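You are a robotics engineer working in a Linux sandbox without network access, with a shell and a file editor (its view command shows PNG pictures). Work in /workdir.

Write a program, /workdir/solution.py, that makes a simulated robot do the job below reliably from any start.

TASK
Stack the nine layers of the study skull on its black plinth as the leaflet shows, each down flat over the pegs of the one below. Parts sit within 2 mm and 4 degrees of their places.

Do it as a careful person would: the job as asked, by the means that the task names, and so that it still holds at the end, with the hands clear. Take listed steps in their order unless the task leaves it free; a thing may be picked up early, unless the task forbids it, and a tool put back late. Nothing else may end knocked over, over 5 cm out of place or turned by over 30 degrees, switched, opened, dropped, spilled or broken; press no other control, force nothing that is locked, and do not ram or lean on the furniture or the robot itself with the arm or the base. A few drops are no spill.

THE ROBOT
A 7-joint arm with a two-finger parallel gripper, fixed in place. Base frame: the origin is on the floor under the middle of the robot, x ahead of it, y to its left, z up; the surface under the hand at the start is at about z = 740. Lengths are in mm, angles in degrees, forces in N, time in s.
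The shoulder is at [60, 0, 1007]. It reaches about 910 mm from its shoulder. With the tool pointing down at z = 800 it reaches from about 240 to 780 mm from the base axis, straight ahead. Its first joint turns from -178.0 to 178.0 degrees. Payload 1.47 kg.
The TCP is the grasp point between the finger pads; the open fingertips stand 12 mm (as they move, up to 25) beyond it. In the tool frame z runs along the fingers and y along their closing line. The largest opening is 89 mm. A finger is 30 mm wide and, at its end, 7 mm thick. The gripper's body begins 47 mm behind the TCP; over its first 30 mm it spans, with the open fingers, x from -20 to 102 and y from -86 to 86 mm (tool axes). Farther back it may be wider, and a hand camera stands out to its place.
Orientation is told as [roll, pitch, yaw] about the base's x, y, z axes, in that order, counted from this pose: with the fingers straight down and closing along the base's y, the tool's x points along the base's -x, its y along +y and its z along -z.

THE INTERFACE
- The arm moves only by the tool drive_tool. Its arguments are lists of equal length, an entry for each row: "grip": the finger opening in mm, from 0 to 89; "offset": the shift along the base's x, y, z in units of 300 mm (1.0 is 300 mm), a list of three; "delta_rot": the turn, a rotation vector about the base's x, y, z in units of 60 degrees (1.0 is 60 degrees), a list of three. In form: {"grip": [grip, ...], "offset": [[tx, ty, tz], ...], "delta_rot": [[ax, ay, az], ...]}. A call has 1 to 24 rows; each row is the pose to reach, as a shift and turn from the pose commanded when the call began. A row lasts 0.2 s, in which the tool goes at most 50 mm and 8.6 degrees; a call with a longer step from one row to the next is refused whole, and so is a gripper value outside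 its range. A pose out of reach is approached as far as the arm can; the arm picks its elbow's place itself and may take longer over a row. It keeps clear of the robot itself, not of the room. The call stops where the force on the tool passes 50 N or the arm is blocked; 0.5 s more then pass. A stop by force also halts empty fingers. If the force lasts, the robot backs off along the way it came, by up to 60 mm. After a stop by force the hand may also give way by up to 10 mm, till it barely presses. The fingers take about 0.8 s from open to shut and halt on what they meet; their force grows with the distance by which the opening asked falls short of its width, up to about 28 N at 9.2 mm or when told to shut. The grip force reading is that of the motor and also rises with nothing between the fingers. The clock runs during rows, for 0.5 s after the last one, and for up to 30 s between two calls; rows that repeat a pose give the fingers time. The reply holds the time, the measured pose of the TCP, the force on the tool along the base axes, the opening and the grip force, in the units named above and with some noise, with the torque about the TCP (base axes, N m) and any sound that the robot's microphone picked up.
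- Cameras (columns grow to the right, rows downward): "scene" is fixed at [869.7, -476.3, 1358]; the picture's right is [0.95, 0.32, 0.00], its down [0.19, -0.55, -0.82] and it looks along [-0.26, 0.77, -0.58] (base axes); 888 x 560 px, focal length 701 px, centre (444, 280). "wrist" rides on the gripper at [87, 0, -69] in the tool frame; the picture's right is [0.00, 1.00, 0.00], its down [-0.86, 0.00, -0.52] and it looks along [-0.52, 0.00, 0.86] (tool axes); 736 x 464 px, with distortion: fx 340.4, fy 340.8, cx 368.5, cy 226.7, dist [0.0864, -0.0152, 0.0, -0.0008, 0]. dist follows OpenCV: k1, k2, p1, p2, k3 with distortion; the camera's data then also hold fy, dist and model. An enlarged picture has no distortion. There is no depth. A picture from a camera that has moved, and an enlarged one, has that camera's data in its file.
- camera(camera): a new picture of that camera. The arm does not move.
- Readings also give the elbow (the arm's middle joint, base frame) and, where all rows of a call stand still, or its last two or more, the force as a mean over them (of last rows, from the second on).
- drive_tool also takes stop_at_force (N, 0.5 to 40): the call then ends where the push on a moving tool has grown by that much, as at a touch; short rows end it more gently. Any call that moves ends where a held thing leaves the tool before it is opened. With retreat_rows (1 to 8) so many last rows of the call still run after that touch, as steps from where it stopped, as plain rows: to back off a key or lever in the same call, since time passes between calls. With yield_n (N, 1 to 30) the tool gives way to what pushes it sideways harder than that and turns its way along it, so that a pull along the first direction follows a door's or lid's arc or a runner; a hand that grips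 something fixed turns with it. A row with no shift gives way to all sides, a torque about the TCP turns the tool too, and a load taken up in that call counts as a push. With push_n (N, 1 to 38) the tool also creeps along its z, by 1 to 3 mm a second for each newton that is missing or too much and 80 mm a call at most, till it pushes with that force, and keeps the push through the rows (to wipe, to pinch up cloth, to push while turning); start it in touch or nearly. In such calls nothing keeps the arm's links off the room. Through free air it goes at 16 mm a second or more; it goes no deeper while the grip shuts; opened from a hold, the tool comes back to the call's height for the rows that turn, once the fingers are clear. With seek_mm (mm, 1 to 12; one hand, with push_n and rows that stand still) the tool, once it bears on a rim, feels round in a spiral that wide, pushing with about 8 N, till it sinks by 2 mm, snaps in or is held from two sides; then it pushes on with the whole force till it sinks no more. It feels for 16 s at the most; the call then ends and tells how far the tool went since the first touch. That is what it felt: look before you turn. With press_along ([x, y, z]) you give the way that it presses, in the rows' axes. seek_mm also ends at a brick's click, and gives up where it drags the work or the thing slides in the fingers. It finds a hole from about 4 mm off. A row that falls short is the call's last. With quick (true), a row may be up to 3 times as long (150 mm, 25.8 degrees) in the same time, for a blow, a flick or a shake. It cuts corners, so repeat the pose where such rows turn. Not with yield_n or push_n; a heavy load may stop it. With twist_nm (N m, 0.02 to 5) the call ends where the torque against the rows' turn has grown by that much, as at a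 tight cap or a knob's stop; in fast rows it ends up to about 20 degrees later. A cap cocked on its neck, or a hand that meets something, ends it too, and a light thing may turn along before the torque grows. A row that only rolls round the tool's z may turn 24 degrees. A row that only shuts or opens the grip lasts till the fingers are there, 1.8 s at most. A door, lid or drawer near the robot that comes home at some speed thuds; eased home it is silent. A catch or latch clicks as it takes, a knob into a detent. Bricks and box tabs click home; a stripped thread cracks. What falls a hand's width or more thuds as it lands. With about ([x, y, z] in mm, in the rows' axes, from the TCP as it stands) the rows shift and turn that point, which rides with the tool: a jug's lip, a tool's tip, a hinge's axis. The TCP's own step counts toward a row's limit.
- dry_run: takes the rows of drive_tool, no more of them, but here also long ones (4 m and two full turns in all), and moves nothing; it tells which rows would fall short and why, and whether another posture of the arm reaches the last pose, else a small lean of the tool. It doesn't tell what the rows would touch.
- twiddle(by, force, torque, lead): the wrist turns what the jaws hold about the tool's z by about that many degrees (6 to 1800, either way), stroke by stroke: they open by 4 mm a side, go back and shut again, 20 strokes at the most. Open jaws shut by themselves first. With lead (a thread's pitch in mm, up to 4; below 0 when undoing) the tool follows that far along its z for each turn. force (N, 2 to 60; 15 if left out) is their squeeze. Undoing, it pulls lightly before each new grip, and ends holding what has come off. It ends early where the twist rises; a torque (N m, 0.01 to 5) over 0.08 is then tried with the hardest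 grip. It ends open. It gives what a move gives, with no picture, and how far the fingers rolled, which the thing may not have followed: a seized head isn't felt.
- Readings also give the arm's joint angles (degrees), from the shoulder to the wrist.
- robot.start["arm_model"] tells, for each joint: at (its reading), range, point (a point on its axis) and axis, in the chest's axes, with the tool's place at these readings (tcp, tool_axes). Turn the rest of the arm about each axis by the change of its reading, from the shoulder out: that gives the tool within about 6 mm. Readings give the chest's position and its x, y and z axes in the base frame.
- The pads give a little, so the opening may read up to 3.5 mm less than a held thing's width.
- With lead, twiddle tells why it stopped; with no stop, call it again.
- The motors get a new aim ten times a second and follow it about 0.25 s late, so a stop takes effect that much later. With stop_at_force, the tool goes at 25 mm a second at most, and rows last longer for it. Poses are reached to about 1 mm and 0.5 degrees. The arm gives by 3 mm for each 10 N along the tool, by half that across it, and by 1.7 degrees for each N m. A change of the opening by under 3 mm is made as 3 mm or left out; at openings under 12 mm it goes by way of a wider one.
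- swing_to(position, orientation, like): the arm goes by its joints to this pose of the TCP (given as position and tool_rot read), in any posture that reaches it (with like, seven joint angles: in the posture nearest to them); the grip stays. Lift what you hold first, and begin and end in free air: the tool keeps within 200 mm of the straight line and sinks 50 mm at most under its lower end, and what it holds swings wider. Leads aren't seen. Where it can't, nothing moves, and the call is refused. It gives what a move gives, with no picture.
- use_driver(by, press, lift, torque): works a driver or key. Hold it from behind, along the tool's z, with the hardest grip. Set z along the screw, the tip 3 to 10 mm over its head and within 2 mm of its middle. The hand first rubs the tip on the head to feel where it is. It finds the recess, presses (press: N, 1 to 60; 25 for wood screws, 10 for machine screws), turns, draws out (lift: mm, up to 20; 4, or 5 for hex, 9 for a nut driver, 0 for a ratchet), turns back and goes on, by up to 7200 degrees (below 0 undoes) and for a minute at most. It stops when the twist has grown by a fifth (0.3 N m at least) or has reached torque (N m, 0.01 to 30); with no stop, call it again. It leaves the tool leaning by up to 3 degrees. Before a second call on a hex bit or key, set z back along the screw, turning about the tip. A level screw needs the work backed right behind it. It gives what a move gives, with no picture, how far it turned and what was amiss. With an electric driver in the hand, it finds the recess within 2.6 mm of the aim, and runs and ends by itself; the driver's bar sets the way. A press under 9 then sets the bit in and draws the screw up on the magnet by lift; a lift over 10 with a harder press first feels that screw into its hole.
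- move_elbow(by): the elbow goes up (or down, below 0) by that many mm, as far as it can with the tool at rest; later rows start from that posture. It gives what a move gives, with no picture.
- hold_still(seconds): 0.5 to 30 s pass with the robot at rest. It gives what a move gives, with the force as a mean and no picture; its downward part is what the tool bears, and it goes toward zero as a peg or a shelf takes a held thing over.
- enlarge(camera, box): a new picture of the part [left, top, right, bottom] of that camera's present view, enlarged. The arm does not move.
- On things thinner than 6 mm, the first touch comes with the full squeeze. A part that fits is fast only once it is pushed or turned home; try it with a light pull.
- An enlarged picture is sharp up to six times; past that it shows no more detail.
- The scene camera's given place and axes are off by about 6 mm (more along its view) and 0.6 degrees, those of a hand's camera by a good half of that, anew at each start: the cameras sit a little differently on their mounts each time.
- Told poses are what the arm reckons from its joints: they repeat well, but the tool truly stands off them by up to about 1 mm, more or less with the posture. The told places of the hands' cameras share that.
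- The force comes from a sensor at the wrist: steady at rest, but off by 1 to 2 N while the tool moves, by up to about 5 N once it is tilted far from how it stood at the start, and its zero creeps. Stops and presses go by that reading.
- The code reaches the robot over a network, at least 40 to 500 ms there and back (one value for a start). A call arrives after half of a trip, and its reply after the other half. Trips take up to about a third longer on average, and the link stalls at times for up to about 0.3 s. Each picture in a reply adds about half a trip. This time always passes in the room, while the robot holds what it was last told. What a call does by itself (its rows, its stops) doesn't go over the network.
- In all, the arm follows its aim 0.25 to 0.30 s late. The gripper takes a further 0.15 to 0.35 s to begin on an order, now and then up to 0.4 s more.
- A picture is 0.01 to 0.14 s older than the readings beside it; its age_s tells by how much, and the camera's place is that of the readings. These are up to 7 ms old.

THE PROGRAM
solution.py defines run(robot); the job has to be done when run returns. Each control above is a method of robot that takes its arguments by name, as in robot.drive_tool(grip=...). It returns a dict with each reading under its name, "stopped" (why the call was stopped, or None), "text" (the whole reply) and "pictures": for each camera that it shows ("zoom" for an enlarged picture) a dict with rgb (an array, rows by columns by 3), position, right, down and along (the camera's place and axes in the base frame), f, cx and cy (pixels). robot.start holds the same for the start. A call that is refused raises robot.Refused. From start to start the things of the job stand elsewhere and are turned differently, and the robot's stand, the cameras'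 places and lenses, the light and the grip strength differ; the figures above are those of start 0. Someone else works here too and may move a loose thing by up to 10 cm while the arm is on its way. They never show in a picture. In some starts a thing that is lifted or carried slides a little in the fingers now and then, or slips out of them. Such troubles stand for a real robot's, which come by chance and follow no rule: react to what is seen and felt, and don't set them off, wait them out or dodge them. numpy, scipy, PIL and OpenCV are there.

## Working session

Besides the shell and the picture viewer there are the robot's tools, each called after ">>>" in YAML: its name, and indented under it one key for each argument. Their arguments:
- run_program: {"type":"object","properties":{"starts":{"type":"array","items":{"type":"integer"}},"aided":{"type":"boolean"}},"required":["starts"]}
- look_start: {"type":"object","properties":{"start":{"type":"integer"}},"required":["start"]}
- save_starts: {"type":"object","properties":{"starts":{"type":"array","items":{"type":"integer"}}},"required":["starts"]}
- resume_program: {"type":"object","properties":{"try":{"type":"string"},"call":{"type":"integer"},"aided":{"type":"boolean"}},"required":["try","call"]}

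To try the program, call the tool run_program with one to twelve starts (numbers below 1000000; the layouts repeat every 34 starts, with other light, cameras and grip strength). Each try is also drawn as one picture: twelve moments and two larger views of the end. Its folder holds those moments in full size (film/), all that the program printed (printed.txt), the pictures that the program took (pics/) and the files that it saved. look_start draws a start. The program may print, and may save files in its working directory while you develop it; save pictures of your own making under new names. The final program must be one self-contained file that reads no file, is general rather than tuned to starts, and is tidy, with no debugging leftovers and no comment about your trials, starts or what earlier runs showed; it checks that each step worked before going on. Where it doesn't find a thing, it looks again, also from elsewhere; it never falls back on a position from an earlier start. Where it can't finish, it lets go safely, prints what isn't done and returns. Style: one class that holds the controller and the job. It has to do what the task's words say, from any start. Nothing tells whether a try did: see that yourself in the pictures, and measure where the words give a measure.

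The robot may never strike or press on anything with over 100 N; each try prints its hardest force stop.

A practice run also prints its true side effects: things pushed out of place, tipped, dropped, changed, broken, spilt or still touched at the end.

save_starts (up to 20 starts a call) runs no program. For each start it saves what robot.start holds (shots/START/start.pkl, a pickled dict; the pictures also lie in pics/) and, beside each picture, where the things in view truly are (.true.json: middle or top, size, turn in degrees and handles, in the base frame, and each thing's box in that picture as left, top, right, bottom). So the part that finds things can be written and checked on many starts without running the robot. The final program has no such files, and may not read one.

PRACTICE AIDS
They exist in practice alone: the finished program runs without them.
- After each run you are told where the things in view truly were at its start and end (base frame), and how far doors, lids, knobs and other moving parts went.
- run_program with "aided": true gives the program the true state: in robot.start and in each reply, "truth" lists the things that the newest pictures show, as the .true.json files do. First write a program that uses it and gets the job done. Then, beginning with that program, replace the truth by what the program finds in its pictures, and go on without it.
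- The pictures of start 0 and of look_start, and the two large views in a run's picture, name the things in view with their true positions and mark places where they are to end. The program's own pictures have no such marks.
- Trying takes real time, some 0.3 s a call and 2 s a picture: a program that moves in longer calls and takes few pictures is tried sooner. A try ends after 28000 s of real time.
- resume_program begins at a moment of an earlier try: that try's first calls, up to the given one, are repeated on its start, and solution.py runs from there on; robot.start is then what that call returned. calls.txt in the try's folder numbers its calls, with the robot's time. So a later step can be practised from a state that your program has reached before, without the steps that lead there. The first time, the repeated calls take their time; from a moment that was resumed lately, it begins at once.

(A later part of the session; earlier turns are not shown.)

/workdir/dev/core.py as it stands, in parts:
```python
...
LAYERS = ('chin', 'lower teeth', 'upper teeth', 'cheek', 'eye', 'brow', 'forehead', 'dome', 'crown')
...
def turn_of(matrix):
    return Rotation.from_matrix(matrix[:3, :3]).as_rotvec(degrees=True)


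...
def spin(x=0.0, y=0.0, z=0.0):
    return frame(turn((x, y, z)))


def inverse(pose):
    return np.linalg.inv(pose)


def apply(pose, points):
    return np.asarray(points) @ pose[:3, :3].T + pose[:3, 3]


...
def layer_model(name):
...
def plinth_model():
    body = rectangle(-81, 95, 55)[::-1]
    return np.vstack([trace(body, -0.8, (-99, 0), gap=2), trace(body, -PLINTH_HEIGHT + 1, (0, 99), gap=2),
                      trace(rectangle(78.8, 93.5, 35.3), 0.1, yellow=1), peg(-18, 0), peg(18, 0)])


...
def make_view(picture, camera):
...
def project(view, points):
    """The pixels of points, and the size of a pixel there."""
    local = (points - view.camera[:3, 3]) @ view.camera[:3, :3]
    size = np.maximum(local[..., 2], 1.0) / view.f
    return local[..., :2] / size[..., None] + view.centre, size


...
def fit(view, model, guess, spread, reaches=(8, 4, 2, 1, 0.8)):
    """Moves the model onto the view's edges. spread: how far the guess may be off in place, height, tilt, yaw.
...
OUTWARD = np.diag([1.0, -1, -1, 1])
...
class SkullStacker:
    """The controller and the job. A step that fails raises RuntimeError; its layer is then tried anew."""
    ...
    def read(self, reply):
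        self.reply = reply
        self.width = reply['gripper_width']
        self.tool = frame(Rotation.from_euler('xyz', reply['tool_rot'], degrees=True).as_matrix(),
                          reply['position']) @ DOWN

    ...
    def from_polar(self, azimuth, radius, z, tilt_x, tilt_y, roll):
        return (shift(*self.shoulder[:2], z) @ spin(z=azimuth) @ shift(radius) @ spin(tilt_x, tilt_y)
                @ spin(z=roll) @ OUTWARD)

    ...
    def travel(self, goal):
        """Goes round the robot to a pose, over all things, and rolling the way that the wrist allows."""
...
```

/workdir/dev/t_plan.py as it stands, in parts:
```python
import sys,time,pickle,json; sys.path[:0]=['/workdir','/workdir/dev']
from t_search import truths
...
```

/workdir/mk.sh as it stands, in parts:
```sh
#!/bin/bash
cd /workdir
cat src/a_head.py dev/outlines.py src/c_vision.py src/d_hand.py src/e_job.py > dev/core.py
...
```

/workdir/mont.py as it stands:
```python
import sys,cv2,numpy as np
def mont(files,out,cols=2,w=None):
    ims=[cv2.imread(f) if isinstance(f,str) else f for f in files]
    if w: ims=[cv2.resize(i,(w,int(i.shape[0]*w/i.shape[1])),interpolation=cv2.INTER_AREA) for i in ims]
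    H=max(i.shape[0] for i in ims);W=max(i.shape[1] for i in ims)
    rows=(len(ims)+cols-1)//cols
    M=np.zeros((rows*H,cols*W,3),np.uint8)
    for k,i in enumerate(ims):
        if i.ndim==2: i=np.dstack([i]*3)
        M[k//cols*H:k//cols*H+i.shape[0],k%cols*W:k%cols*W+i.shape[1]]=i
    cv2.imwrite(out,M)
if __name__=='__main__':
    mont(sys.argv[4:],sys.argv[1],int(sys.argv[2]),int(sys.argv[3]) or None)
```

```bash
cd /workdir; cut -c1-210 runs/008_start3/trace.txt | sed -n '1,105p'
cat > dev/shw.py <<'E'
import sys,pickle; sys.path[:0]=['/workdir','/workdir/dev']
from core import *
from mont import mont
MOD={n:layer_model(n) for n in LAYERS}; MOD['plinth']=plinth_model()
def load(run): 
    import glob; return pickle.load(open(glob.glob(f'/workdir/runs/{int(run):03d}_*/rec.pkl')[0],'rb'))
def view_of(r):
    rgb=cv2.imdecode(r['pic'],1); v=make_view(dict(rgb=rgb,f=r['f'],cx=r['centre'][0],cy=r['centre'][1]),r['camera']); v.free=cv2.imdecode(r['free'],0); return rgb,v
def show(r,tag=''):
    rgb,v=view_of(r); im=rgb[...,::-1].copy(); m=MOD[r['name']]
    cv2.drawContours(im,cv2.findContours(v.free,cv2.RETR_LIST,cv2.CHAIN_APPROX_SIMPLE)[0],-1,(255,100,0),1)
    P=r['found'] if r['found'] is not None else r['guess']
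    f=fit(v,m,P,(.01,.01,.01,.01),(.8,))
    eye=apply(inverse(P),v.camera[:3,3]); ray=m[:,:3]-eye; sl=(ray[:,:2]*m[:,3:5]).sum(1)/-ray[:,2]
    for pts,col in ((m[(sl>=m[:,5])&(sl<=m[:,6]),:3],(0,0,255)),(getattr(f,'points',np.zeros((0,3))),(0,200,0))):
        for p in project(v,apply(P,pts))[0]: cv2.circle(im,tuple(np.round(p.clip(-999,1999)*16).astype(int).tolist()),18,col,-1,cv2.LINE_AA,4)
    cv2.putText(im,f"{tag} {r['who']} {r['name']} {f.support:.2f}",(5,20),0,.6,(255,0,255),2); return im
if __name__=='__main__':
    R=load(sys.argv[1]); mont([show(R[int(i)],i) for i in sys.argv[2:]],'/workdir/a.png',3 if len(sys.argv)>6 else 2,600)
E
python3 dev/shw.py 8 7 8 9 10 11 12 13 14
```

```text
   . 1 drive 6 1.9 [440.5, -301.4, 1080.1] [0.0, -0.1, 0.1] F [0.1, -0.1, 0.1] w 88.9 q [-35, 1, -4, 97, 0, 82, 141]  mean force: [-0.1, -0.12, 0.19]
   . 2 drive 22 6.9 [418.8, -283.3, 1128.7] [-16.2, 28.4, 110.2] F [0.1, -0.3, 0.5] w 88.9 q [-23, -28, -12, 129, -10, 46, 35]  
   . 3 drive 8 9.1 [413.5, -279.4, 1139.9] [-0.4, 39.9, 141.4] F [0.2, -0.5, 0.5] w 88.9 q [-19, -35, -16, 136, -17, 39, 13]  mean force: [0.23, -0.39, 0.53]
SURVEY {'plint': 0.65, 'chin': 0.95, 'lower': 0.73, 'upper': 0.95, 'cheek': 0.97, 'eye': 0.54, 'brow': 0.93, 'foreh': 0.99, 'dome': 0.47, 'crown': 0.36}
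   . 5 drive 12 15.8 [225.6, -418.1, 1139.9] [0.3, 34.1, 111.9] F [0.4, -0.9, 0.1] w 88.9 q [-36, -34, -24, 130, -23, 49, 17]  mean force: [0.28, -0.86, 0.07]
SURVEY {'plint': 0.65, 'chin': 0.95, 'lower': 0.73, 'upper': 0.95, 'cheek': 0.97, 'eye': 0.54, 'brow': 0.93, 'foreh': 0.99, 'dome': 0.47, 'crown': 0.41}
   . 7 drive 19 22.3 [504.6, -65.3, 1140.2] [0.2, 33.9, 171.8] F [0.0, 0.1, 0.2] w 88.9 q [-2, -30, -5, 130, -5, 46, 4]  mean force: [0.11, 0.33, 0.19]
SURVEY {'plint': 0.75, 'chin': 0.95, 'lower': 0.98, 'upper': 0.95, 'cheek': 0.97, 'eye': 1.0, 'brow': 0.93, 'foreh': 0.99, 'dome': 0.47, 'crown': 1.0}
   . 9 drive 22 29.9 [-43.5, -437.3, 1139.1] [-0.4, 33.9, 76.2] F [0.4, -1.2, -0.4] w 88.9 q [-85, -31, -14, 130, -13, 47, 10]  
   . 10 drive 3 31.1 [-43.5, -437.4, 1139.6] [-0.3, 34.0, 76.2] F [0.5, -1.3, -0.4] w 88.9 q [-85, -31, -14, 130, -13, 47, 10]  mean force: [0.44, -1.37, -0.45]
SURVEY {'plint': 0.75, 'chin': 0.95, 'lower': 0.98, 'upper': 0.95, 'cheek': 0.97, 'eye': 1.0, 'brow': 0.93, 'foreh': 0.99, 'dome': 0.47, 'crown': 1.0}
   . 12 drive 22 37.9 [509.4, 11.7, 1139.9] [0.4, 34.0, -178.2] F [-0.1, 0.1, 0.3] w 88.9 q [-23, -32, 20, 130, 18, 48, -13]  
   . 13 drive 8 40.2 [461.6, 200.5, 1140.2] [0.2, 33.8, -153.2] F [-0.5, 0.5, 0.2] w 88.9 q [-8, -35, 27, 129, 25, 50, -19]  mean force: [-0.62, 0.93, 0.17]
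SURVEY {'plint': 0.75, 'chin': 0.95, 'lower': 0.98, 'upper': 0.95, 'cheek': 0.97, 'eye': 1.0, 'brow': 0.93, 'foreh': 0.99, 'dome': 0.93, 'crown': 1.0}
   . 15 drive 15 44.9 [546.9, -4.0, 889.2] [-0.1, 30.4, 179.7] F [0.2, 0.4, 0.7] w 88.9 q [-29, -3, 30, 148, 10, 4, -8]  mean force: [0.32, 0.24, 0.46]
 M 0 sight lower teeth sup 0.98 sc 0.98 vs guess [0.03, 1.02, -1.89][-1.59, 0.4, -0.08] z 743.45 tilt 0.45
   . 17 drive 17 50.0 [616.4, 27.0, 854.4] [0.1, 0.2, 129.4] F [0.0, -0.1, 0.0] w 88.9 q [-20, 26, 26, 105, -14, 52, 63]  mean force: [-0.12, -0.13, 0.05]
 M 1 sight lower teeth sup 0.98 sc 0.96 vs guess [-1.41, -1.73, 0.92][0.19, 0.6, -0.17] z 744.38 tilt 0.39
   . 19 drive 17 54.2 [577.4, -3.8, 829.9] [0.1, -0.4, 44.4] F [-0.2, 0.0, 0.1] w 88.9 q [-10, 19, 10, 116, -4, 44, 138]  mean force: [-0.18, -0.04, 0.01]
 M 2 sight lower teeth sup 0.96 sc 0.96 vs guess [-4.5, 3.8, 0.17][0.29, -0.03, 0.01] z 744.56 tilt 0.34
   . 21 drive 21 59.3 [615.2, -19.0, 929.5] [-0.3, 0.2, 159.6] F [0.0, -0.4, -0.2] w 88.9 q [-25, 20, 26, 100, -10, 62, 25]  mean force: [0.03, -0.28, -0.11]
 M 3 sight lower teeth sup 0.97 sc 0.97 vs guess [6.84, -3.78, 0.28][-0.37, -0.14, -0.0] z 744.80 tilt 0.32
   . 23 drive 15 63.2 [615.5, -37.1, 854.7] [0.1, -0.2, -130.7] F [-0.1, -0.4, 0.1] w 88.9 q [-36, 29, 37, 104, -21, 54, -39]  mean force: [-0.19, -0.34, -0.02]
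 M 4 sight lower teeth sup 0.98 sc 0.96 vs guess [2.46, 5.59, 0.28][0.15, -0.42, 0.01] z 745.05 tilt 0.26
   . 25 drive 17 67.5 [577.2, -4.7, 829.2] [0.0, -0.1, -45.5] F [-0.3, -0.3, -0.2] w 88.9 q [-50, 31, 54, 115, -33, 51, -113]  mean force: [-0.18, -0.18, -0.16]
 M 5 sight lower teeth sup 0.98 sc 0.98 vs guess [-5.26, 3.65, -0.23][0.26, -0.02, -0.06] z 744.78 tilt 0.29
MOUNT [1.26, -1.68, -4.92][-0.1, 0.45, 0.16]
   . 27 drive 13 71.0 [489.3, -4.1, 1080.2] [0.2, 0.1, -45.4] F [-0.1, -0.2, 0.0] w 88.9 q [-70, -21, 58, 108, 18, 84, -151]  mean force: [-0.49, -0.16, 0.42]
   . 28 swing 0 73.4 [489.5, -4.5, 1079.9] [0.1, 0.0, -45.4] F [0.2, -0.2, 0.2] w 88.9 q [10, -10, -10, 109, -2, 81, -134]  
PICK chin
 plan ('[22.0, 0.0, 20.42][0.0, 180.0, 0.0]', 86, 0.0)
   . 29 drive 22 78.4 [383.5, -362.6, 809.5] [-1.6, -1.0, -178.6] F [-0.2, -0.2, 0.0] w 86.0 q [-18, 20, -31, 122, 16, 43, -61]  
   . 30 drive 2 79.4 [384.1, -362.2, 809.7] [-1.5, -1.0, -178.5] F [-0.4, -0.2, 0.1] w 86.0 q [-18, 20, -31, 122, 16, 43, -61]  mean force: [-0.27, -0.18, 0.07]
 M 6 sight chin sup 0.99 sc 0.99 vs guess [1.91, 3.57, 1.86][1.75, 1.09, 0.33] z 748.04 tilt 0.29
   . 32 drive 4 81.0 [381.1, -365.0, 783.3] [0.3, -0.2, -178.4] F [0.0, 0.0, 0.0] w 86.0 q [-19, 23, -30, 124, 18, 37, -63]  mean force: [0.07, -0.2, -0.06]
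   . 33 drive 3 82.2 [382.0, -365.6, 783.3] [0.3, -0.2, -178.4] F [-0.2, -0.3, 0.3] w 86.0 q [-19, 23, -30, 124, 18, 37, -63]  mean force: [-0.19, -0.15, 0.16]
   . 34 drive 3 83.5 [382.0, -365.6, 783.3] [0.3, -0.2, -178.4] F [-0.3, 0.0, 0.2] w 86.0 q [-19, 23, -30, 124, 18, 37, -63]  mean force: [-0.23, -0.13, 0.16]
   . 35 drive 3 84.7 [380.8, -364.6, 784.2] [0.4, 0.5, -178.4] F [-0.5, -0.2, 0.1] w 86.0 q [-19, 22, -30, 125, 19, 36, -64]  mean force: [-0.14, -0.04, 0.14]
   . 36 drive 16 88.5 [381.5, -365.9, 768.3] [0.3, -0.2, -178.4] F [-0.2, -0.2, 0.0] w 86.0 q [-20, 25, -28, 124, 20, 35, -64]  mean force: [-0.14, -0.23, 0.05]
 feel_down left -0.19 xy [-0.11 -0.43]
   . 37 drive 1 90.3 [381.6, -366.0, 768.6] [0.4, -0.2, -178.4] F [-0.1, -0.3, 0.1] w 72.4 q [-20, 25, -28, 124, 20, 35, -64]  mean force: [-0.13, -0.21, 0.15]
   . 38 drive 6 92.1 [381.7, -365.9, 783.4] [0.4, -0.2, -178.4] F [-0.3, -0.4, -0.8] w 72.4 q [-19, 23, -30, 124, 18, 37, -63]  mean force: [-0.25, -0.27, -0.7]
   T moved chin [394.0, -366.0, 757.0] -88.0 -> [395.0, -365.0, 772.0] -88.0 0
   . 39 drive 16 96.0 [424.2, -174.4, 839.6] [-0.2, 1.5, -100.0] F [-0.3, -0.1, -0.6] w 72.4 q [-9, 0, -17, 140, 2, 40, -108]  mean force: [-0.29, 0.16, -0.7]
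   T moved chin [395.0, -365.0, 772.0] -88.0 -> [426.0, -161.0, 828.0] -10.0 2
 M 7 measure_held chin sup 0.85 sc 0.73 vs guess [-0.14, 0.22, 0.02][0.0, -0.08, 0.16] z 819.73 tilt 1.57
 M 8 measure_stack plinth sup 0.81 sc 0.46 vs guess [5.77, 1.63, -3.43][-0.05, -0.08, -0.37] z 756.57 tilt 0.09
   . 42 drive 6 98.1 [538.1, -199.0, 806.7] [0.5, 0.1, -99.6] F [-0.5, 0.0, -0.7] w 72.4 q [-7, 22, -16, 117, 10, 41, -110]  mean force: [0.12, -0.28, -0.82]
   T moved chin [426.0, -161.0, 828.0] -10.0 -> [540.0, -186.0, 795.0] -10.0 0
   . 43 drive 4 99.5 [536.9, -199.2, 789.1] [0.1, -0.3, -100.1] F [-0.1, -0.4, -0.6] w 72.4 q [-7, 24, -16, 118, 10, 39, -109]  mean force: [0.0, -0.37, -0.66]
   T moved chin [540.0, -186.0, 795.0] -10.0 -> [539.0, -186.0, 778.0] -10.0 0
   . 44 drive 3 100.8 [538.6, -199.2, 788.9] [-0.3, 0.0, -100.1] F [-0.1, -0.3, -0.6] w 72.4 q [-8, 25, -16, 117, 10, 40, -110]  mean force: [-0.11, -0.27, -0.58]
   . 45 drive 3 102.0 [538.5, -199.2, 788.9] [0.5, 0.1, -100.1] F [-0.3, -0.3, -0.7] w 72.4 q [-8, 25, -15, 117, 10, 39, -110]  mean force: [-0.13, -0.25, -0.52]
   . 46 drive 3 103.2 [537.1, -199.3, 789.3] [-0.3, 0.0, -100.1] F [-0.4, -0.5, -0.7] w 72.4 q [-8, 25, -16, 117, 10, 40, -110]  mean force: [-0.28, -0.48, -0.61]
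 M 9 measure_held chin sup 0.97 sc 0.83 vs guess [-0.24, 0.08, 0.45][-0.07, -0.02, -0.08] z 769.29 tilt 0.49
   . 48 drive 3 104.6 [538.4, -199.4, 786.8] [0.5, 0.1, -100.1] F [0.3, -0.1, -0.3] w 72.4 q [-8, 25, -15, 118, 10, 38, -110]  mean force: [0.03, -0.1, -0.7]
   T moved chin [539.0, -186.0, 778.0] -10.0 -> [540.0, -186.0, 775.0] -10.0 0
   . 49 drive 3 105.8 [537.4, -198.8, 786.3] [0.1, -0.4, -100.1] F [0.0, 0.1, -0.7] w 72.4 q [-8, 25, -16, 118, 10, 39, -109]  mean force: [-0.01, 0.02, -0.75]
   . 50 drive 3 107.0 [537.8, -200.2, 786.8] [0.4, 0.0, -100.1] F [0.0, -0.1, -0.6] w 72.4 q [-8, 25, -15, 118, 10, 38, -110]  mean force: [-0.05, -0.14, -0.56]
   . 51 drive 3 108.3 [537.8, -198.6, 786.3] [0.0, 0.3, -99.6] F [-0.2, -0.2, -0.5] w 72.4 q [-8, 25, -15, 117, 10, 39, -110]  mean force: [-0.19, -0.15, -0.52]
   T moved chin [540.0, -187.0, 775.0] -10.0 -> [540.0, -185.0, 775.0] -10.0 1
   . 52 drive 12 111.3 [537.5, -199.0, 776.7] [0.4, 0.0, -100.1] F [-0.3, -0.2, 0.5] w 72.4 q [-8, 26, -15, 118, 11, 37, -110] stopped in row 12: the force on the tool changed by as much as was asked; the comma
   T moved chin [540.0, -185.0, 775.0] -10.0 -> [539.0, -186.0, 765.0] -10.0 0
 feel_down left 2.11 xy [-0.23  0.34]
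   . 53 drive 1 112.9 [537.5, -199.0, 776.7] [0.4, 0.0, -100.1] F [0.1, -0.3, 0.0] w 86.4 q [-8, 26, -15, 118, 11, 37, -110]  mean force: [-0.02, -0.33, 0.06]
   . 54 drive 6 114.7 [537.4, -199.2, 792.6] [0.4, 0.0, -100.1] F [0.0, 0.1, -0.1] w 86.4 q [-8, 24, -15, 118, 10, 39, -110]  mean force: [0.08, 0.01, -0.09]
   . 55 drive 5 116.3 [537.1, -199.4, 837.9] [0.4, 0.0, -100.1] F [0.2, -0.3, -0.4] w 86.4 q [-7, 19, -16, 116, 7, 45, -108]  mean force: [0.02, -0.15, -0.12]
 M 10 is_seated chin sup 0.97 sc 0.97 vs guess [-0.02, -0.02, -0.41][0.34, -0.12, -0.02] z 756.16 tilt 0.36
PICK lower teeth
 plan ('[-16.5, 0.0, 28.46][0.0, 180.0, 0.0]', 18, np.float64(5.1))
   . 57 drive 22 122.9 [596.1, -13.6, 814.9] [0.3, -0.2, 178.2] F [-0.2, 0.1, -0.1] w 18.0 q [19, 26, -22, 112, 13, 45, -8]  mean force: [-0.06, 0.16, -0.09]
 M 11 sight lower teeth sup 1.00 sc 0.55 vs guess [0.41, -4.96, 3.5][0.05, 0.2, 0.19] z 748.28 tilt 0.21
   . 59 drive 4 124.5 [595.0, -9.4, 792.1] [0.2, -0.2, 177.9] F [0.0, -0.3, 0.3] w 18.0 q [20, 28, -23, 112, 16, 42, -9]  mean force: [-0.02, -0.16, 0.13]
   . 60 drive 3 125.7 [595.8, -8.7, 791.0] [0.2, -0.2, 178.4] F [-0.2, 0.0, 0.2] w 18.0 q [20, 29, -23, 112, 16, 42, -10]  mean force: [-0.17, 0.06, -0.01]
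   . 61 drive 3 126.9 [594.8, -7.9, 792.2] [-0.1, 0.1, 177.9] F [0.0, 0.1, 0.0] w 18.0 q [20, 28, -23, 113, 16, 42, -10]  mean force: [-0.04, 0.04, 0.06]
   . 62 drive 3 128.2 [595.0, -9.1, 791.2] [0.6, 0.1, 178.4] F [0.0, -0.3, 0.1] w 18.0 q [21, 28, -23, 113, 15, 42, -10]  mean force: [-0.03, -0.3, 0.0]
   . 63 drive 15 131.8 [595.6, -9.0, 777.0] [0.2, -0.2, 178.4] F [0.2, 0.0, 0.6] w 18.0 q [20, 30, -22, 112, 16, 41, -10]  mean force: [0.2, -0.11, 0.62]
 feel_down left 0.28 xy [ 0.39 -0.19]
   . 64 drive 1 133.2 [595.5, -8.9, 777.0] [0.2, -0.2, 178.4] F [0.1, 0.2, 0.2] w 15.1 q [20, 30, -22, 112, 16, 41, -10]  mean force: [0.11, 0.03, 0.34]
   . 65 drive 6 135.0 [594.9, -9.1, 792.1] [0.2, -0.2, 178.4] F [0.0, -0.3, -0.7] w 15.1 q [20, 28, -23, 112, 15, 42, -10]  mean force: [-0.13, -0.36, -0.73]
   T moved lower teeth [566.0, -9.0, 757.0] -92.0 -> [566.0, -9.0, 772.0] -92.0 0
   . 66 drive 21 139.9 [432.9, -130.5, 857.0] [-0.1, 0.1, -99.8] F [-0.1, -0.3, -0.7] w 15.1 q [4, -5, -24, 142, -3, 43, -97]  mean force: [-0.05, -0.31, -0.92]
   T moved lower teeth [566.0, -9.0, 772.0] -92.0 -> [428.0, -159.0, 837.0] -10.0 1
 M 12 measure_held lower teeth NONE
   . 68 drive 21 144.9 [596.0, -8.9, 791.3] [0.2, -0.4, 178.3] F [-0.1, -0.4, -0.8] w 15.1 q [20, 28, -22, 112, 15, 43, -10]  mean force: [0.16, -0.24, -1.22]
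   T moved lower teeth [428.0, -159.0, 837.0] -10.0 -> [567.0, -9.0, 771.0] -92.0 0
   . 69 drive 19 148.6 [596.2, -8.8, 777.1] [0.2, -0.3, 178.3] F [-0.4, -0.1, 0.5] w 15.1 q [19, 30, -21, 112, 16, 41, -10] stopped in row 16: the force on the tool changed by as much as was asked; the commande
   T moved lower teeth [567.0, -9.0, 771.0] -92.0 -> [567.0, -9.0, 757.0] -92.0 0
 feel_down left 6.1 xy [0.7 0.1]
   . 70 drive 1 150.0 [596.3, -8.9, 777.1] [0.2, -0.3, 178.3] F [0.0, -0.3, 0.0] w 18.4 q [19, 30, -21, 112, 16, 41, -10]  mean force: [-0.1, -0.22, 0.14]
   . 71 drive 6 151.8 [596.1, -8.8, 793.1] [0.2, -0.3, 178.3] F [-0.1, -0.2, -0.5] w 18.4 q [20, 28, -22, 112, 15, 43, -9]  mean force: [-0.25, -0.19, -0.29]
   . 72 drive 4 153.2 [595.5, -8.9, 823.0] [0.2, -0.3, 178.3] F [-0.4, -0.4, 0.0] w 18.4 q [20, 25, -23, 111, 13, 47, -8]  mean force: [-0.48, -0.24, 0.19]
PICK lower teeth
 plan ('[-16.5, 0.0, 28.46][0.0, 180.0, 0.0]', 18, np.float64(5.1))
   . 73 drive 5 154.9 [596.1, -8.8, 819.0] [0.2, -0.3, 178.3] F [-0.1, -0.3, -0.4] w 18.4 q [20, 25, -23, 111, 13, 46, -8]  mean force: [-0.24, -0.32, -0.47]
 M 13 sight lower teeth sup 0.99 sc 0.58 vs guess [-0.99, 0.07, -0.02][-0.08, 0.09, 0.07] z 748.39 tilt 0.14
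   . 75 drive 4 156.5 [597.5, -8.4, 791.7] [-0.2, 0.0, 177.8] F [-0.2, -0.1, -0.2] w 18.4 q [19, 28, -22, 112, 15, 42, -9]  mean force: [-0.06, -0.23, -0.31]
   . 76 drive 3 157.7 [596.7, -8.8, 791.8] [0.5, 0.0, 178.3] F [-0.5, -0.1, -0.4] w 18.4 q [20, 28, -22, 112, 14, 42, -9]  mean force: [-0.39, -0.19, -0.21]
   . 77 drive 3 159.0 [596.7, -9.0, 791.8] [-0.2, 0.1, 178.3] F [-0.1, -0.1, -0.1] w 18.4 q [19, 28, -21, 112, 15, 42, -10]  mean force: [-0.11, -0.09, -0.07]
   . 78 drive 3 160.2 [596.8, -8.9, 791.7] [0.2, -0.3, 178.3] F [-0.2, 0.1, -0.2] w 18.4 q [19, 28, -22, 112, 15, 43, -9]  mean force: [-0.2, -0.06, -0.16]
   . 79 drive 15 163.8 [596.7, -8.4, 777.1] [0.2, -0.3, 177.8] F [-0.1, -0.1, -0.3] w 18.4 q [19, 30, -21, 112, 16, 41, -9]  mean force: [-0.05, -0.16, -0.37]
 feel_down left 0.27 xy [-0.15  0.43]
   . 80 drive 1 165.0 [596.6, -8.4, 777.1] [0.5, 0.1, 177.8] F [-0.3, -0.3, 0.1] w 14.8 q [19, 30, -21, 112, 15, 40, -9]  mean force: [-0.16, -0.27, 0.09]
   . 81 drive 6 166.8 [596.9, -8.7, 791.8] [0.2, -0.1, 177.9] F [-0.1, -0.4, -0.8] w 14.8 q [19, 28, -22, 112, 15, 42, -9]  mean force: [-0.31, -0.17, -0.79]
   T moved lower teeth [568.0, -8.0, 757.0] -92.0 -> [568.0, -8.0, 772.0] -92.0 0
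```

View /workdir/a.png

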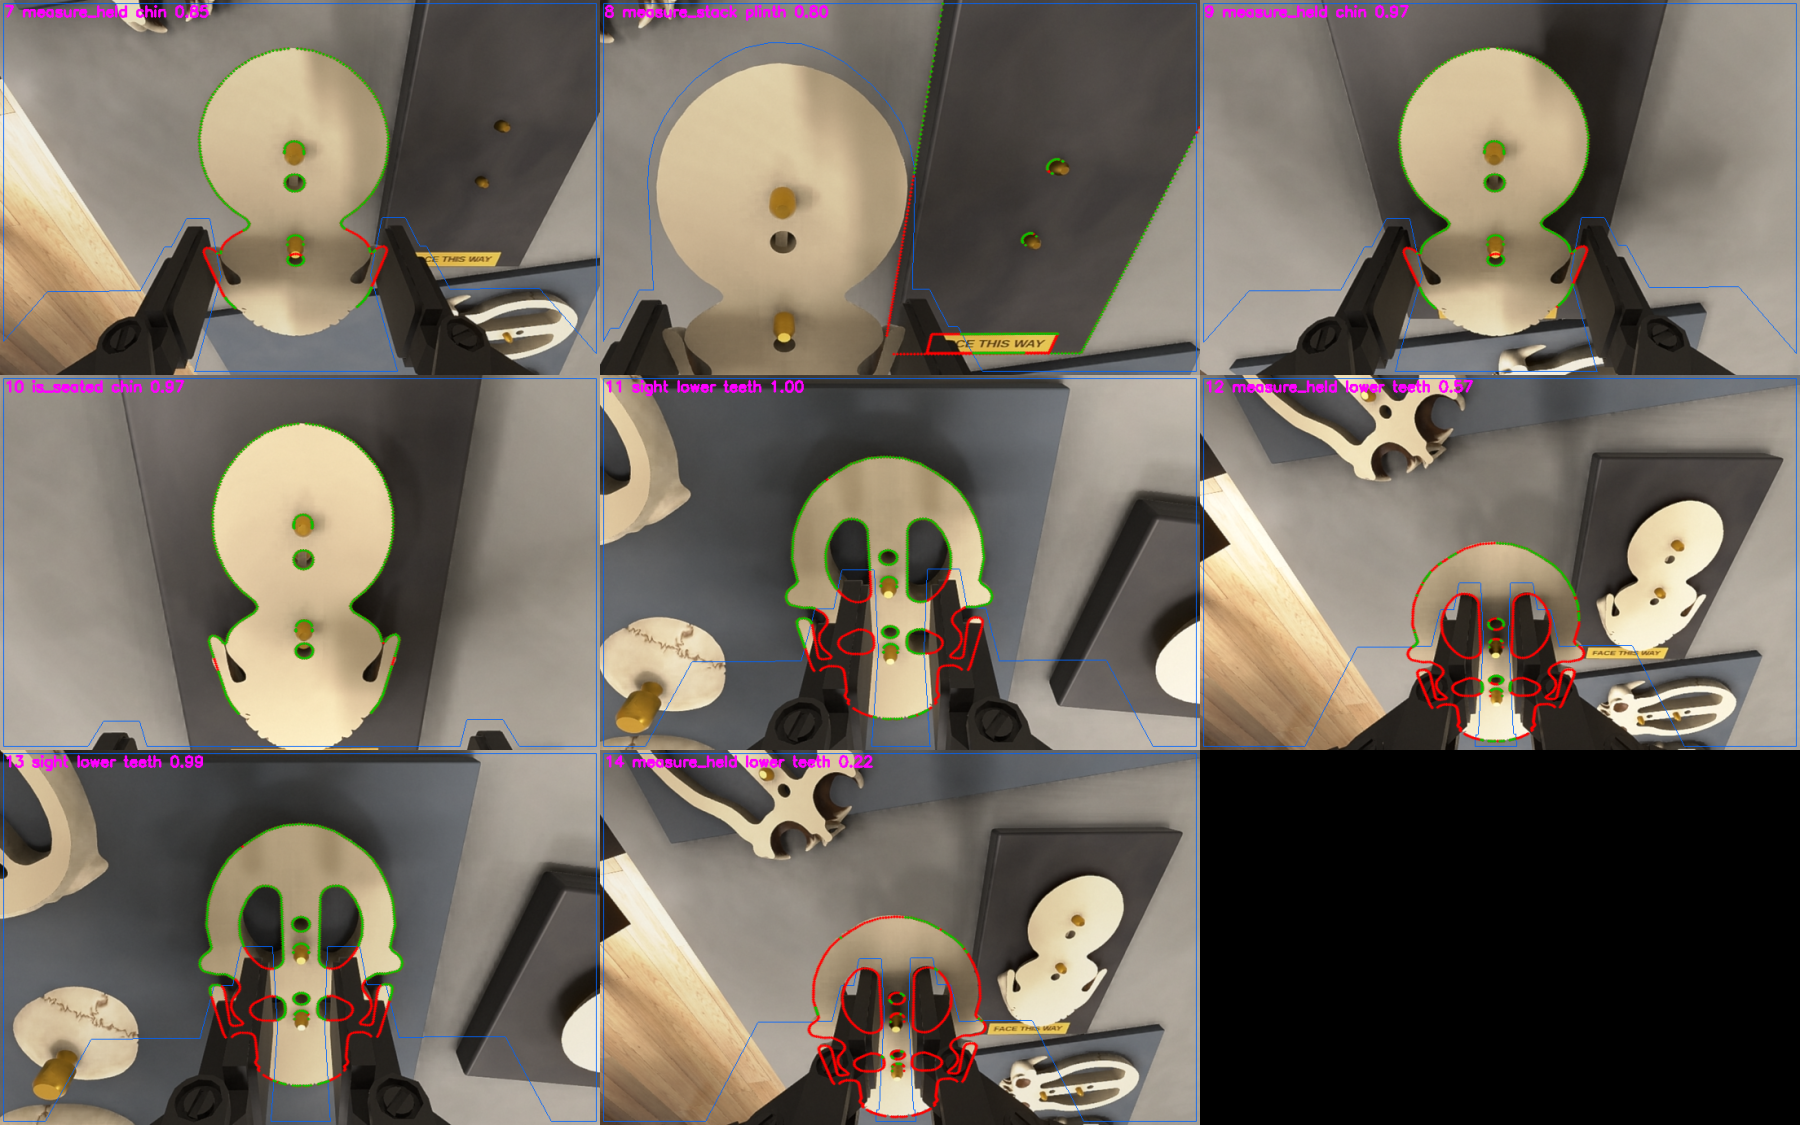

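```bash
cd /workdir; cat > /tmp/exp.py <<'E'

def run(robot):
    d=SkullStacker(robot); f=open('trace.txt','w')
    d.travel(d.from_polar(-20,520,900,0,0,20))
    base=d.tool; cum=np.zeros(6)
    def go(v,n=1,rest=2,**k):
        nonlocal cum
        v=np.array(v,float); cum+=v
        fr=[(i+1)/n for i in range(n)]+[1]*rest
        d.read(robot.drive_tool(grip=[89]*len(fr),offset=[(v[:3]*a/300).tolist() for a in fr],delta_rot=[(v[3:]*a/60).tolist() for a in fr],**k))
        print(cum.round(2).tolist(),'err',(np.r_[(d.tool-base)[:3,3],turn_of(d.tool[:3,:3]@base[:3,:3].T)]-cum).round(2).tolist(),d.reply['joint angles'],file=f)
    go([0]*6); go([0]*6,rest=10)
    for i in range(8): go([.25,0,0,0,0,0])
    for i in range(6): go([-.25,0,0,0,0,0])
    for i in range(6): go([0,.4,0,0,0,0])
    for i in range(8): go([0,0,0,0,0,.1])
    for i in range(5): go([0,0,0,0,0,-.1])
    for i in range(6): go([0,0,0,0,.1,0])
    for i in range(8): go([0,0,-1.5,0,0,0])
    for i in range(4): go([0,0,12,0,0,0]); go([0,0,-12,0,0,0],n=10)
    go([0]*6,rest=20)
    print(d.reply['text'],file=f)
E
cat dev/core.py /tmp/exp.py > solution.py; sed -i 's/\[round(q) for q in r\[.joint angles.\]\]/r["joint angles"]/' dev/wrap.py
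```

```text
(no output)
```

>>> run_program:
  starts: [3]
  aided: true

```text
start 3: the program ran to its end; ended at 91 s after 60 calls; force stops 0; side effects: none; picture: runs/009_start3/film.png
truly, at the start (base frame, mm): skull plinth middle [539.0, -184.0, 751.0], turned -10.0 degrees; chin layer middle [394.0, -365.0, 757.0], turned -89.0 degrees; lower teeth layer middle [566.0, -9.0, 757.0], turned -92.0 degrees; upper teeth layer middle [569.0, -479.0, 757.0], turned -89.0 degrees; cheek layer middle [570.0, -361.0, 757.0], turned -89.0 degrees; eye layer middle [373.0, -18.0, 757.0], turned 29.0 degrees; brow layer middle [436.0, -503.0, 757.0], turned -4.0 degrees; forehead layer middle [655.0, 107.0, 757.0], turned -68.0 degrees; dome layer middle [439.0, 135.0, 756.0], turned -1.0 degrees; crown layer middle [529.0, 102.0, 762.0], turned -128.0 degrees; layer board middle [484.0, -422.0, 744.0], turned -89.0 degrees; skull leaflet middle [839.0, -211.0, 873.0], turned -81.0 degrees; skull board middle [483.0, 53.0, 744.0], turned -92.0 degrees
truly, at the end (base frame, mm): skull plinth middle [539.0, -184.0, 751.0], turned -10.0 degrees; chin layer middle [394.0, -365.0, 757.0], turned -89.0 degrees; lower teeth layer middle [566.0, -9.0, 757.0], turned -92.0 degrees; upper teeth layer middle [569.0, -479.0, 757.0], turned -89.0 degrees; cheek layer middle [570.0, -361.0, 757.0], turned -89.0 degrees; eye layer middle [373.0, -18.0, 757.0], turned 29.0 degrees; brow layer middle [436.0, -503.0, 757.0], turned -4.0 degrees; forehead layer middle [655.0, 107.0, 757.0], turned -68.0 degrees; dome layer middle [439.0, 135.0, 756.0], turned -1.0 degrees; crown layer middle [529.0, 102.0, 762.0], turned -128.0 degrees; skull board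 middle [483.0, 53.0, 744.0], turned -92.0 degrees; skull leaflet middle [839.0, -211.0, 873.0], turned -81.0 degrees; layer board middle [484.0, -422.0, 744.0], turned -89.0 degrees
```

```bash
cd /workdir; cat runs/009_start3/trace.txt | tr -d ',' | sed 's/ 0\.0\b/ 0/g'
```

```text
[0.0 0 0 0 0 0] err [0.0 0 0 0 0 0] [-30.3 13.7 11.0 111.5 -3.4 55.2 -17.4]
[0.0 0 0 0 0 0] err [0.0 0.1 0 0 0 0] [-30.3 13.7 11.0 111.5 -3.4 55.2 -17.4]
[0.25 0 0 0 0 0] err [-0.25 0.1 0 0 0 0] [-30.3 13.7 11.0 111.5 -3.4 55.2 -17.4]
[0.5 0 0 0 0 0] err [0.3 0.7 0 0 0 0] [-30.2 13.8 11.0 111.4 -3.4 55.3 -17.3]
[0.75 0 0 0 0 0] err [-0.05 0.7 0 0 0 0] [-30.2 13.8 11.0 111.4 -3.4 55.3 -17.3]
[1.0 0 0 0 0 0] err [-0.3 0.7 0 0 0 0] [-30.2 13.8 11.0 111.4 -3.4 55.3 -17.3]
[1.25 0 0 0 0 0] err [-0.55 0.7 0 0 0 0] [-30.2 13.8 11.0 111.4 -3.4 55.3 -17.3]
[1.5 0 0 0 0 0] err [-0.8 0.7 0 0 0 0] [-30.2 13.8 11.0 111.4 -3.4 55.3 -17.3]
[1.75 0 0 0 0 0] err [-0.45 -0.3 0 0 0 0] [-30.2 13.9 11.0 111.2 -3.4 55.3 -17.3]
[2.0 0 0 0 0 0] err [-0.7 -0.3 0 0 0 0] [-30.2 13.9 11.0 111.2 -3.4 55.3 -17.3]
[1.75 0 0 0 0 0] err [-0.45 -0.3 0 0 0 0] [-30.2 13.9 11.0 111.2 -3.4 55.3 -17.3]
[1.5 0 0 0 0 0] err [-0.2 -0.3 0 0 0 0] [-30.2 13.9 11.0 111.2 -3.4 55.3 -17.3]
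[1.25 0 0 0 0 0] err [0.05 -0.3 0 0 0 0] [-30.2 13.9 11.0 111.2 -3.4 55.3 -17.3]
[1.0 0 0 0 0 0] err [-0.1 0.7 -0.2 0 0 0] [-30.2 13.8 11.0 111.4 -3.4 55.3 -17.3]
[0.75 0 0 0 0 0] err [0.15 0.7 -0.2 0 0 0] [-30.2 13.8 11.0 111.4 -3.4 55.3 -17.3]
[0.5 0 0 0 0 0] err [0.4 0.7 -0.2 0 0 0] [-30.2 13.8 11.0 111.4 -3.4 55.3 -17.3]
[0.5 0.4 0 0 0 0] err [0.4 0.3 -0.2 0 0 0] [-30.2 13.8 11.0 111.4 -3.4 55.3 -17.3]
[0.5 0.8 0 0 0 0] err [0.4 -0.1 -0.2 0 0 0] [-30.2 13.8 11.0 111.4 -3.4 55.3 -17.3]
[0.5 1.2 0 0 0 0] err [-0.3 0.2 0 0 0 0] [-30.2 13.6 11.0 111.6 -3.4 55.2 -17.2]
[0.5 1.6 0 0 0 0] err [0.5 0.5 0 0 0 0] [-30.1 13.7 11.1 111.5 -3.4 55.3 -17.1]
[0.5 2.0 0 0 0 0] err [0.4 0.1 0 0 0 0] [-30.1 13.7 11.1 111.5 -3.4 55.3 -17.1]
[0.5 2.4 0 0 0 0] err [-0.3 0.5 0.2 0 0 0] [-30.1 13.5 11.1 111.7 -3.4 55.2 -17.1]
[0.5 2.4 0 0 0 0.1] err [-0.3 0.4 0.1 0 0 -0.1] [-30.1 13.5 11.1 111.7 -3.4 55.2 -17.1]
[0.5 2.4 0 0 0 0.2] err [-0.3 0.4 0.1 -0.1 -0.0 0.3] [-30.1 13.5 11.1 111.7 -3.4 55.2 -17.6]
[0.5 2.4 0 0 0 0.3] err [-0.3 0.4 0.2 -0.1 -0.0 0.2] [-30.1 13.5 11.1 111.7 -3.4 55.2 -17.6]
[0.5 2.4 0 0 0 0.4] err [-0.3 0.4 0.2 -0.1 -0.0 0.1] [-30.1 13.5 11.1 111.7 -3.4 55.2 -17.6]
[0.5 2.4 0 0 0 0.5] err [-0.3 0.4 0.2 -0.1 -0.0 0] [-30.1 13.5 11.1 111.7 -3.4 55.2 -17.6]
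[0.5 2.4 0 0 0 0.6] err [-0.3 0.4 0.1 -0.0 0 -0.1] [-30.1 13.5 11.1 111.7 -3.4 55.2 -17.6]
[0.5 2.4 0 0 0 0.7] err [-0.3 0.4 0.2 -0.1 -0.0 0.3] [-30.1 13.5 11.2 111.7 -3.4 55.2 -18.1]
[0.5 2.4 0 0 0 0.8] err [-0.3 0.4 0.2 -0.1 -0.0 0.2] [-30.1 13.5 11.2 111.7 -3.4 55.2 -18.1]
[0.5 2.4 0 0 0 0.7] err [-0.3 0.4 0.2 -0.1 -0.0 0.3] [-30.1 13.5 11.2 111.7 -3.4 55.2 -18.1]
[0.5 2.4 0 0 0 0.6] err [-0.3 0.4 0.2 -0.1 -0.0 0.4] [-30.1 13.5 11.2 111.7 -3.4 55.2 -18.1]
[0.5 2.4 0 0 0 0.5] err [-0.3 0.4 0.2 -0.1 -0.0 0.5] [-30.1 13.5 11.2 111.7 -3.4 55.2 -18.1]
[0.5 2.4 0 0 0 0.4] err [-0.3 0.4 0.2 -0.1 -0.0 0.1] [-30.1 13.5 11.1 111.7 -3.4 55.2 -17.6]
[0.5 2.4 0 0 0 0.3] err [-0.3 0.4 0.2 -0.1 -0.0 0.2] [-30.1 13.5 11.1 111.7 -3.4 55.2 -17.6]
[0.5 2.4 0 0 0.1 0.3] err [-0.3 0.4 0.2 -0.1 -0.1 0.2] [-30.1 13.5 11.1 111.7 -3.4 55.2 -17.6]
[0.5 2.4 0 0 0.2 0.3] err [-0.3 0.4 0.2 -0.1 -0.2 0.2] [-30.1 13.5 11.1 111.7 -3.4 55.2 -17.6]
[0.5 2.4 0 0 0.3 0.3] err [-0.3 0.4 0.2 -0.1 -0.3 0.2] [-30.1 13.5 11.1 111.7 -3.4 55.2 -17.6]
[0.5 2.4 0 0 0.4 0.3] err [-0.3 0.4 0.2 -0.1 -0.4 0.2] [-30.1 13.5 11.1 111.7 -3.4 55.2 -17.6]
[0.5 2.4 0 0 0.5 0.3] err [-0.2 0.3 0.2 0.3 -0.2 0.2] [-30.2 13.8 11.1 111.2 -3.1 55.8 -17.8]
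[0.5 2.4 0 0 0.6 0.3] err [-0.2 0.3 0.2 0.3 -0.3 0.2] [-30.2 13.8 11.1 111.2 -3.2 55.8 -17.8]
[0.5 2.4 -1.5 0 0.6 0.3] err [-0.1 0.2 -0.8 0.3 -0.3 0.2] [-30.1 14.0 11.1 111.3 -3.2 55.5 -17.8]
[0.5 2.4 -3.0 0 0.6 0.3] err [-0.1 0 0.1 0.3 -0.3 0.2] [-30.1 14.1 11.1 111.4 -3.2 55.4 -17.8]
[0.5 2.4 -4.5 0 0.6 0.3] err [0.0 0.4 -0.5 0.3 -0.3 0.2] [-30.1 14.2 11.1 111.5 -3.3 55.1 -17.7]
[0.5 2.4 -6.0 0 0.6 0.3] err [-0.1 0.1 -0.1 0.3 -0.3 0.2] [-30.1 14.3 11.1 111.6 -3.3 55.0 -17.7]
[0.5 2.4 -7.5 0 0.6 0.3] err [0.2 0.2 -0.4 0.3 -0.3 0.2] [-30.1 14.5 11.0 111.7 -3.3 54.7 -17.7]
[0.5 2.4 -9.0 0 0.6 0.3] err [0.0 0.2 -0.1 0.3 -0.3 0.2] [-30.1 14.6 11.0 111.8 -3.3 54.5 -17.7]
[0.5 2.4 -10.5 0 0.6 0.3] err [0.0 0.2 -0.6 0.3 -0.3 0.2] [-30.0 14.7 11.0 111.9 -3.4 54.2 -17.6]
[0.5 2.4 -12.0 0 0.6 0.3] err [0.3 0.1 0.1 0.3 -0.3 0.2] [-30.0 14.8 11.0 112.0 -3.4 54.1 -17.6]
[0.5 2.4 0 0 0.6 0.3] err [-0.5 0.2 -0.4 0.3 -0.3 0.2] [-30.1 13.8 11.0 111.3 -3.1 55.7 -17.8]
[0.5 2.4 -12.0 0 0.6 0.3] err [-0.3 0.2 0 0.3 -0.3 0.2] [-29.9 14.8 10.9 112.0 -3.4 54.0 -17.7]
[0.5 2.4 0 0 0.6 0.3] err [-0.2 0.2 -0.2 0.3 -0.3 0.2] [-29.9 13.9 10.9 111.1 -3.1 55.8 -17.8]
[0.5 2.4 -12.0 0 0.6 0.3] err [0.1 0.2 0.2 0.3 -0.3 0.2] [-29.8 14.8 10.8 111.9 -3.3 54.1 -17.7]
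[0.5 2.4 0 0 0.6 0.3] err [-0.2 0.3 -0.3 0.3 -0.3 0.2] [-29.8 13.8 10.8 111.2 -3.0 55.8 -17.9]
[0.5 2.4 -12.0 0 0.6 0.3] err [0.2 0.2 0.1 0.3 -0.3 0.2] [-29.7 14.8 10.6 112.0 -3.3 54.1 -17.7]
[0.5 2.4 0 0 0.6 0.3] err [-0.3 0.3 -0.2 0.3 -0.3 0.2] [-29.7 13.8 10.7 111.2 -3.0 55.8 -17.9]
[0.5 2.4 -12.0 0 0.6 0.3] err [0.1 0.2 -0.7 0.3 -0.3 0.2] [-29.6 14.9 10.5 112.0 -3.3 54.0 -17.7]
[0.5 2.4 -12.0 0 0.6 0.3] err [0.1 0.2 -0.5 0.3 -0.3 0.2] [-29.6 14.9 10.5 112.0 -3.3 54.0 -17.7]
clock: 90.7
position: [548.8 -175.7 887.7]
tool_rot: [-0.2 -0.5 -179.7]
force: [-0.1 -0.1 0.4]
mean force: [-0.11 -0.02 0.3]
wrist_torque: [0.01 -0.01 0]
gripper_width: 88.9
finger_force: 0.1
joint angles: [-29.6 14.9 10.5 112.0 -3.3 54.0 -17.7]
elbow: [173.0 -53.0 1276.9]
joints allow a turn about the tool's z of: [200.0 -190.0]
chest position: [-0.2 0.1 1007.1]
chest axes: [[1.0 0 0] [0.0 1.0 0] [0.0 0 1.0]]
```

```bash
cd /workdir; grep -h "stopped in" runs/008_start3/calls.txt | head -2 | cut -c1-400; cat > /tmp/t.py <<'E'
import sys; sys.path[:0]=['/workdir','/workdir/dev']
from shw import *
R=load(8)
for k in (0,.5,1,1.5):
    o=[]
    for i in (0,2,3,7,9,10,11,12,14,16,18):
        r=R[i]; rgb,v=view_of(r); c=cv2.GaussianBlur(rgb.astype(np.float32),(0,0),.8)
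        s=.7*c[...,0]+.3*c[...,1]+k*(c[...,0]-c[...,2]); v.slopes[...,0]=cv2.Sobel(s,cv2.CV_32F,1,0,scale=1/8); v.slopes[...,1]=cv2.Sobel(s,cv2.CV_32F,0,1,scale=1/8)
        f=fit(v,MOD[r['name']],r['guess'],(5,5,8,8),(4,2,1,.8))
        miss=(apply(inverse(v.camera)@f.pose,f.points)*f.planes).sum(1)/f.size
        o.append(f'{i}:{f.support:.2f}/{f.score:.2f} b{miss.mean():.2f} e{miss.std():.2f}'+(' '+str((inverse(r['tool'])@f.pose)[:3,3].round(1))+str(turn_of(inverse(r['tool'])@f.pose@OUTWARD@spin(z=180)).round(1)) if i>11 else ''))
    print(k,*o,sep='\n   ' if k==1 else ' | ')
E
python3 /tmp/t.py
```

```text
0 | 0:0.98/0.98 b-0.18 e0.29 | 2:0.96/0.96 b-0.16 e0.23 | 3:0.97/0.97 b-0.20 e0.22 | 7:0.85/0.73 b-0.07 e0.31 | 9:0.97/0.83 b-0.11 e0.28 | 10:0.97/0.97 b-0.11 e0.30 | 11:1.00/0.55 b-0.14 e0.32 | 12:0.78/0.26 b-0.15 e0.35 [-16.6  -0.2  29.2][ 0.1  0.1 -0.3] | 14:0.82/0.27 b-0.13 e0.37 [-16.1  -0.3  29.3][ 0.5 -0.2 -0.5] | 16:0.80/0.27 b-0.14 e0.34 [-16.5  -0.4  29.4][-0.   0.1  0.1] | 18:0.82/0.27 b-0.16 e0.33 [-16.4  -0.3  29. ][ 0.5 -0.1 -0.4]
0.5 | 0:0.98/0.98 b-0.19 e0.29 | 2:0.96/0.96 b-0.16 e0.23 | 3:0.97/0.97 b-0.23 e0.23 | 7:0.87/0.75 b-0.08 e0.32 | 9:0.97/0.83 b-0.11 e0.28 | 10:0.97/0.97 b-0.11 e0.30 | 11:1.00/0.55 b-0.15 e0.32 | 12:0.86/0.28 b-0.13 e0.35 [-16.6  -0.3  29.1][ 0.1  0.1 -0.3] | 14:0.87/0.29 b-0.13 e0.35 [-16.1  -0.3  29.2][ 0.5 -0.2 -0.5] | 16:0.88/0.29 b-0.13 e0.35 [-16.5  -0.4  29.3][0.  0.2 0.1] | 18:0.85/0.28 b-0.16 e0.32 [-16.4  -0.3  29. ][ 0.5 -0.1 -0.4]
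1
   0:0.98/0.98 b-0.20 e0.30
   2:0.96/0.96 b-0.17 e0.23
   3:0.27/0.27 b-0.20 e0.33
   7:0.89/0.77 b-0.08 e0.34
   9:0.97/0.83 b-0.12 e0.28
   10:0.96/0.96 b-0.11 e0.30
   11:1.00/0.55 b-0.15 e0.32
   12:0.86/0.29 b-0.14 e0.34 [-16.6  -0.3  29.1][ 0.1  0.1 -0.3]
   14:0.89/0.29 b-0.12 e0.36 [-16.1  -0.3  29.2][ 0.5 -0.2 -0.5]
   16:0.88/0.29 b-0.13 e0.34 [-16.5  -0.4  29.3][0.  0.2 0.1]
   18:0.87/0.29 b-0.14 e0.33 [-16.4  -0.3  29. ][ 0.5 -0.1 -0.4]
1.5 | 0:0.98/0.98 b-0.21 e0.30 | 2:0.96/0.96 b-0.17 e0.24 | 3:0.27/0.27 b-0.28 e0.38 | 7:0.91/0.78 b-0.08 e0.33 | 9:0.97/0.83 b-0.12 e0.28 | 10:0.95/0.95 b-0.11 e0.30 | 11:1.00/0.55 b-0.16 e0.32 | 12:0.87/0.29 b-0.15 e0.33 [-16.6  -0.3  29.1][ 0.1  0.1 -0.3] | 14:0.89/0.29 b-0.12 e0.36 [-16.1  -0.3  29.2][ 0.5 -0.2 -0.5] | 16:0.89/0.29 b-0.14 e0.34 [-16.5  -0.4  29.3][0.  0.1 0.1] | 18:0.89/0.29 b-0.13 e0.35 [-16.4  -0.3  29. ][ 0.5 -0.1 -0.4]
```

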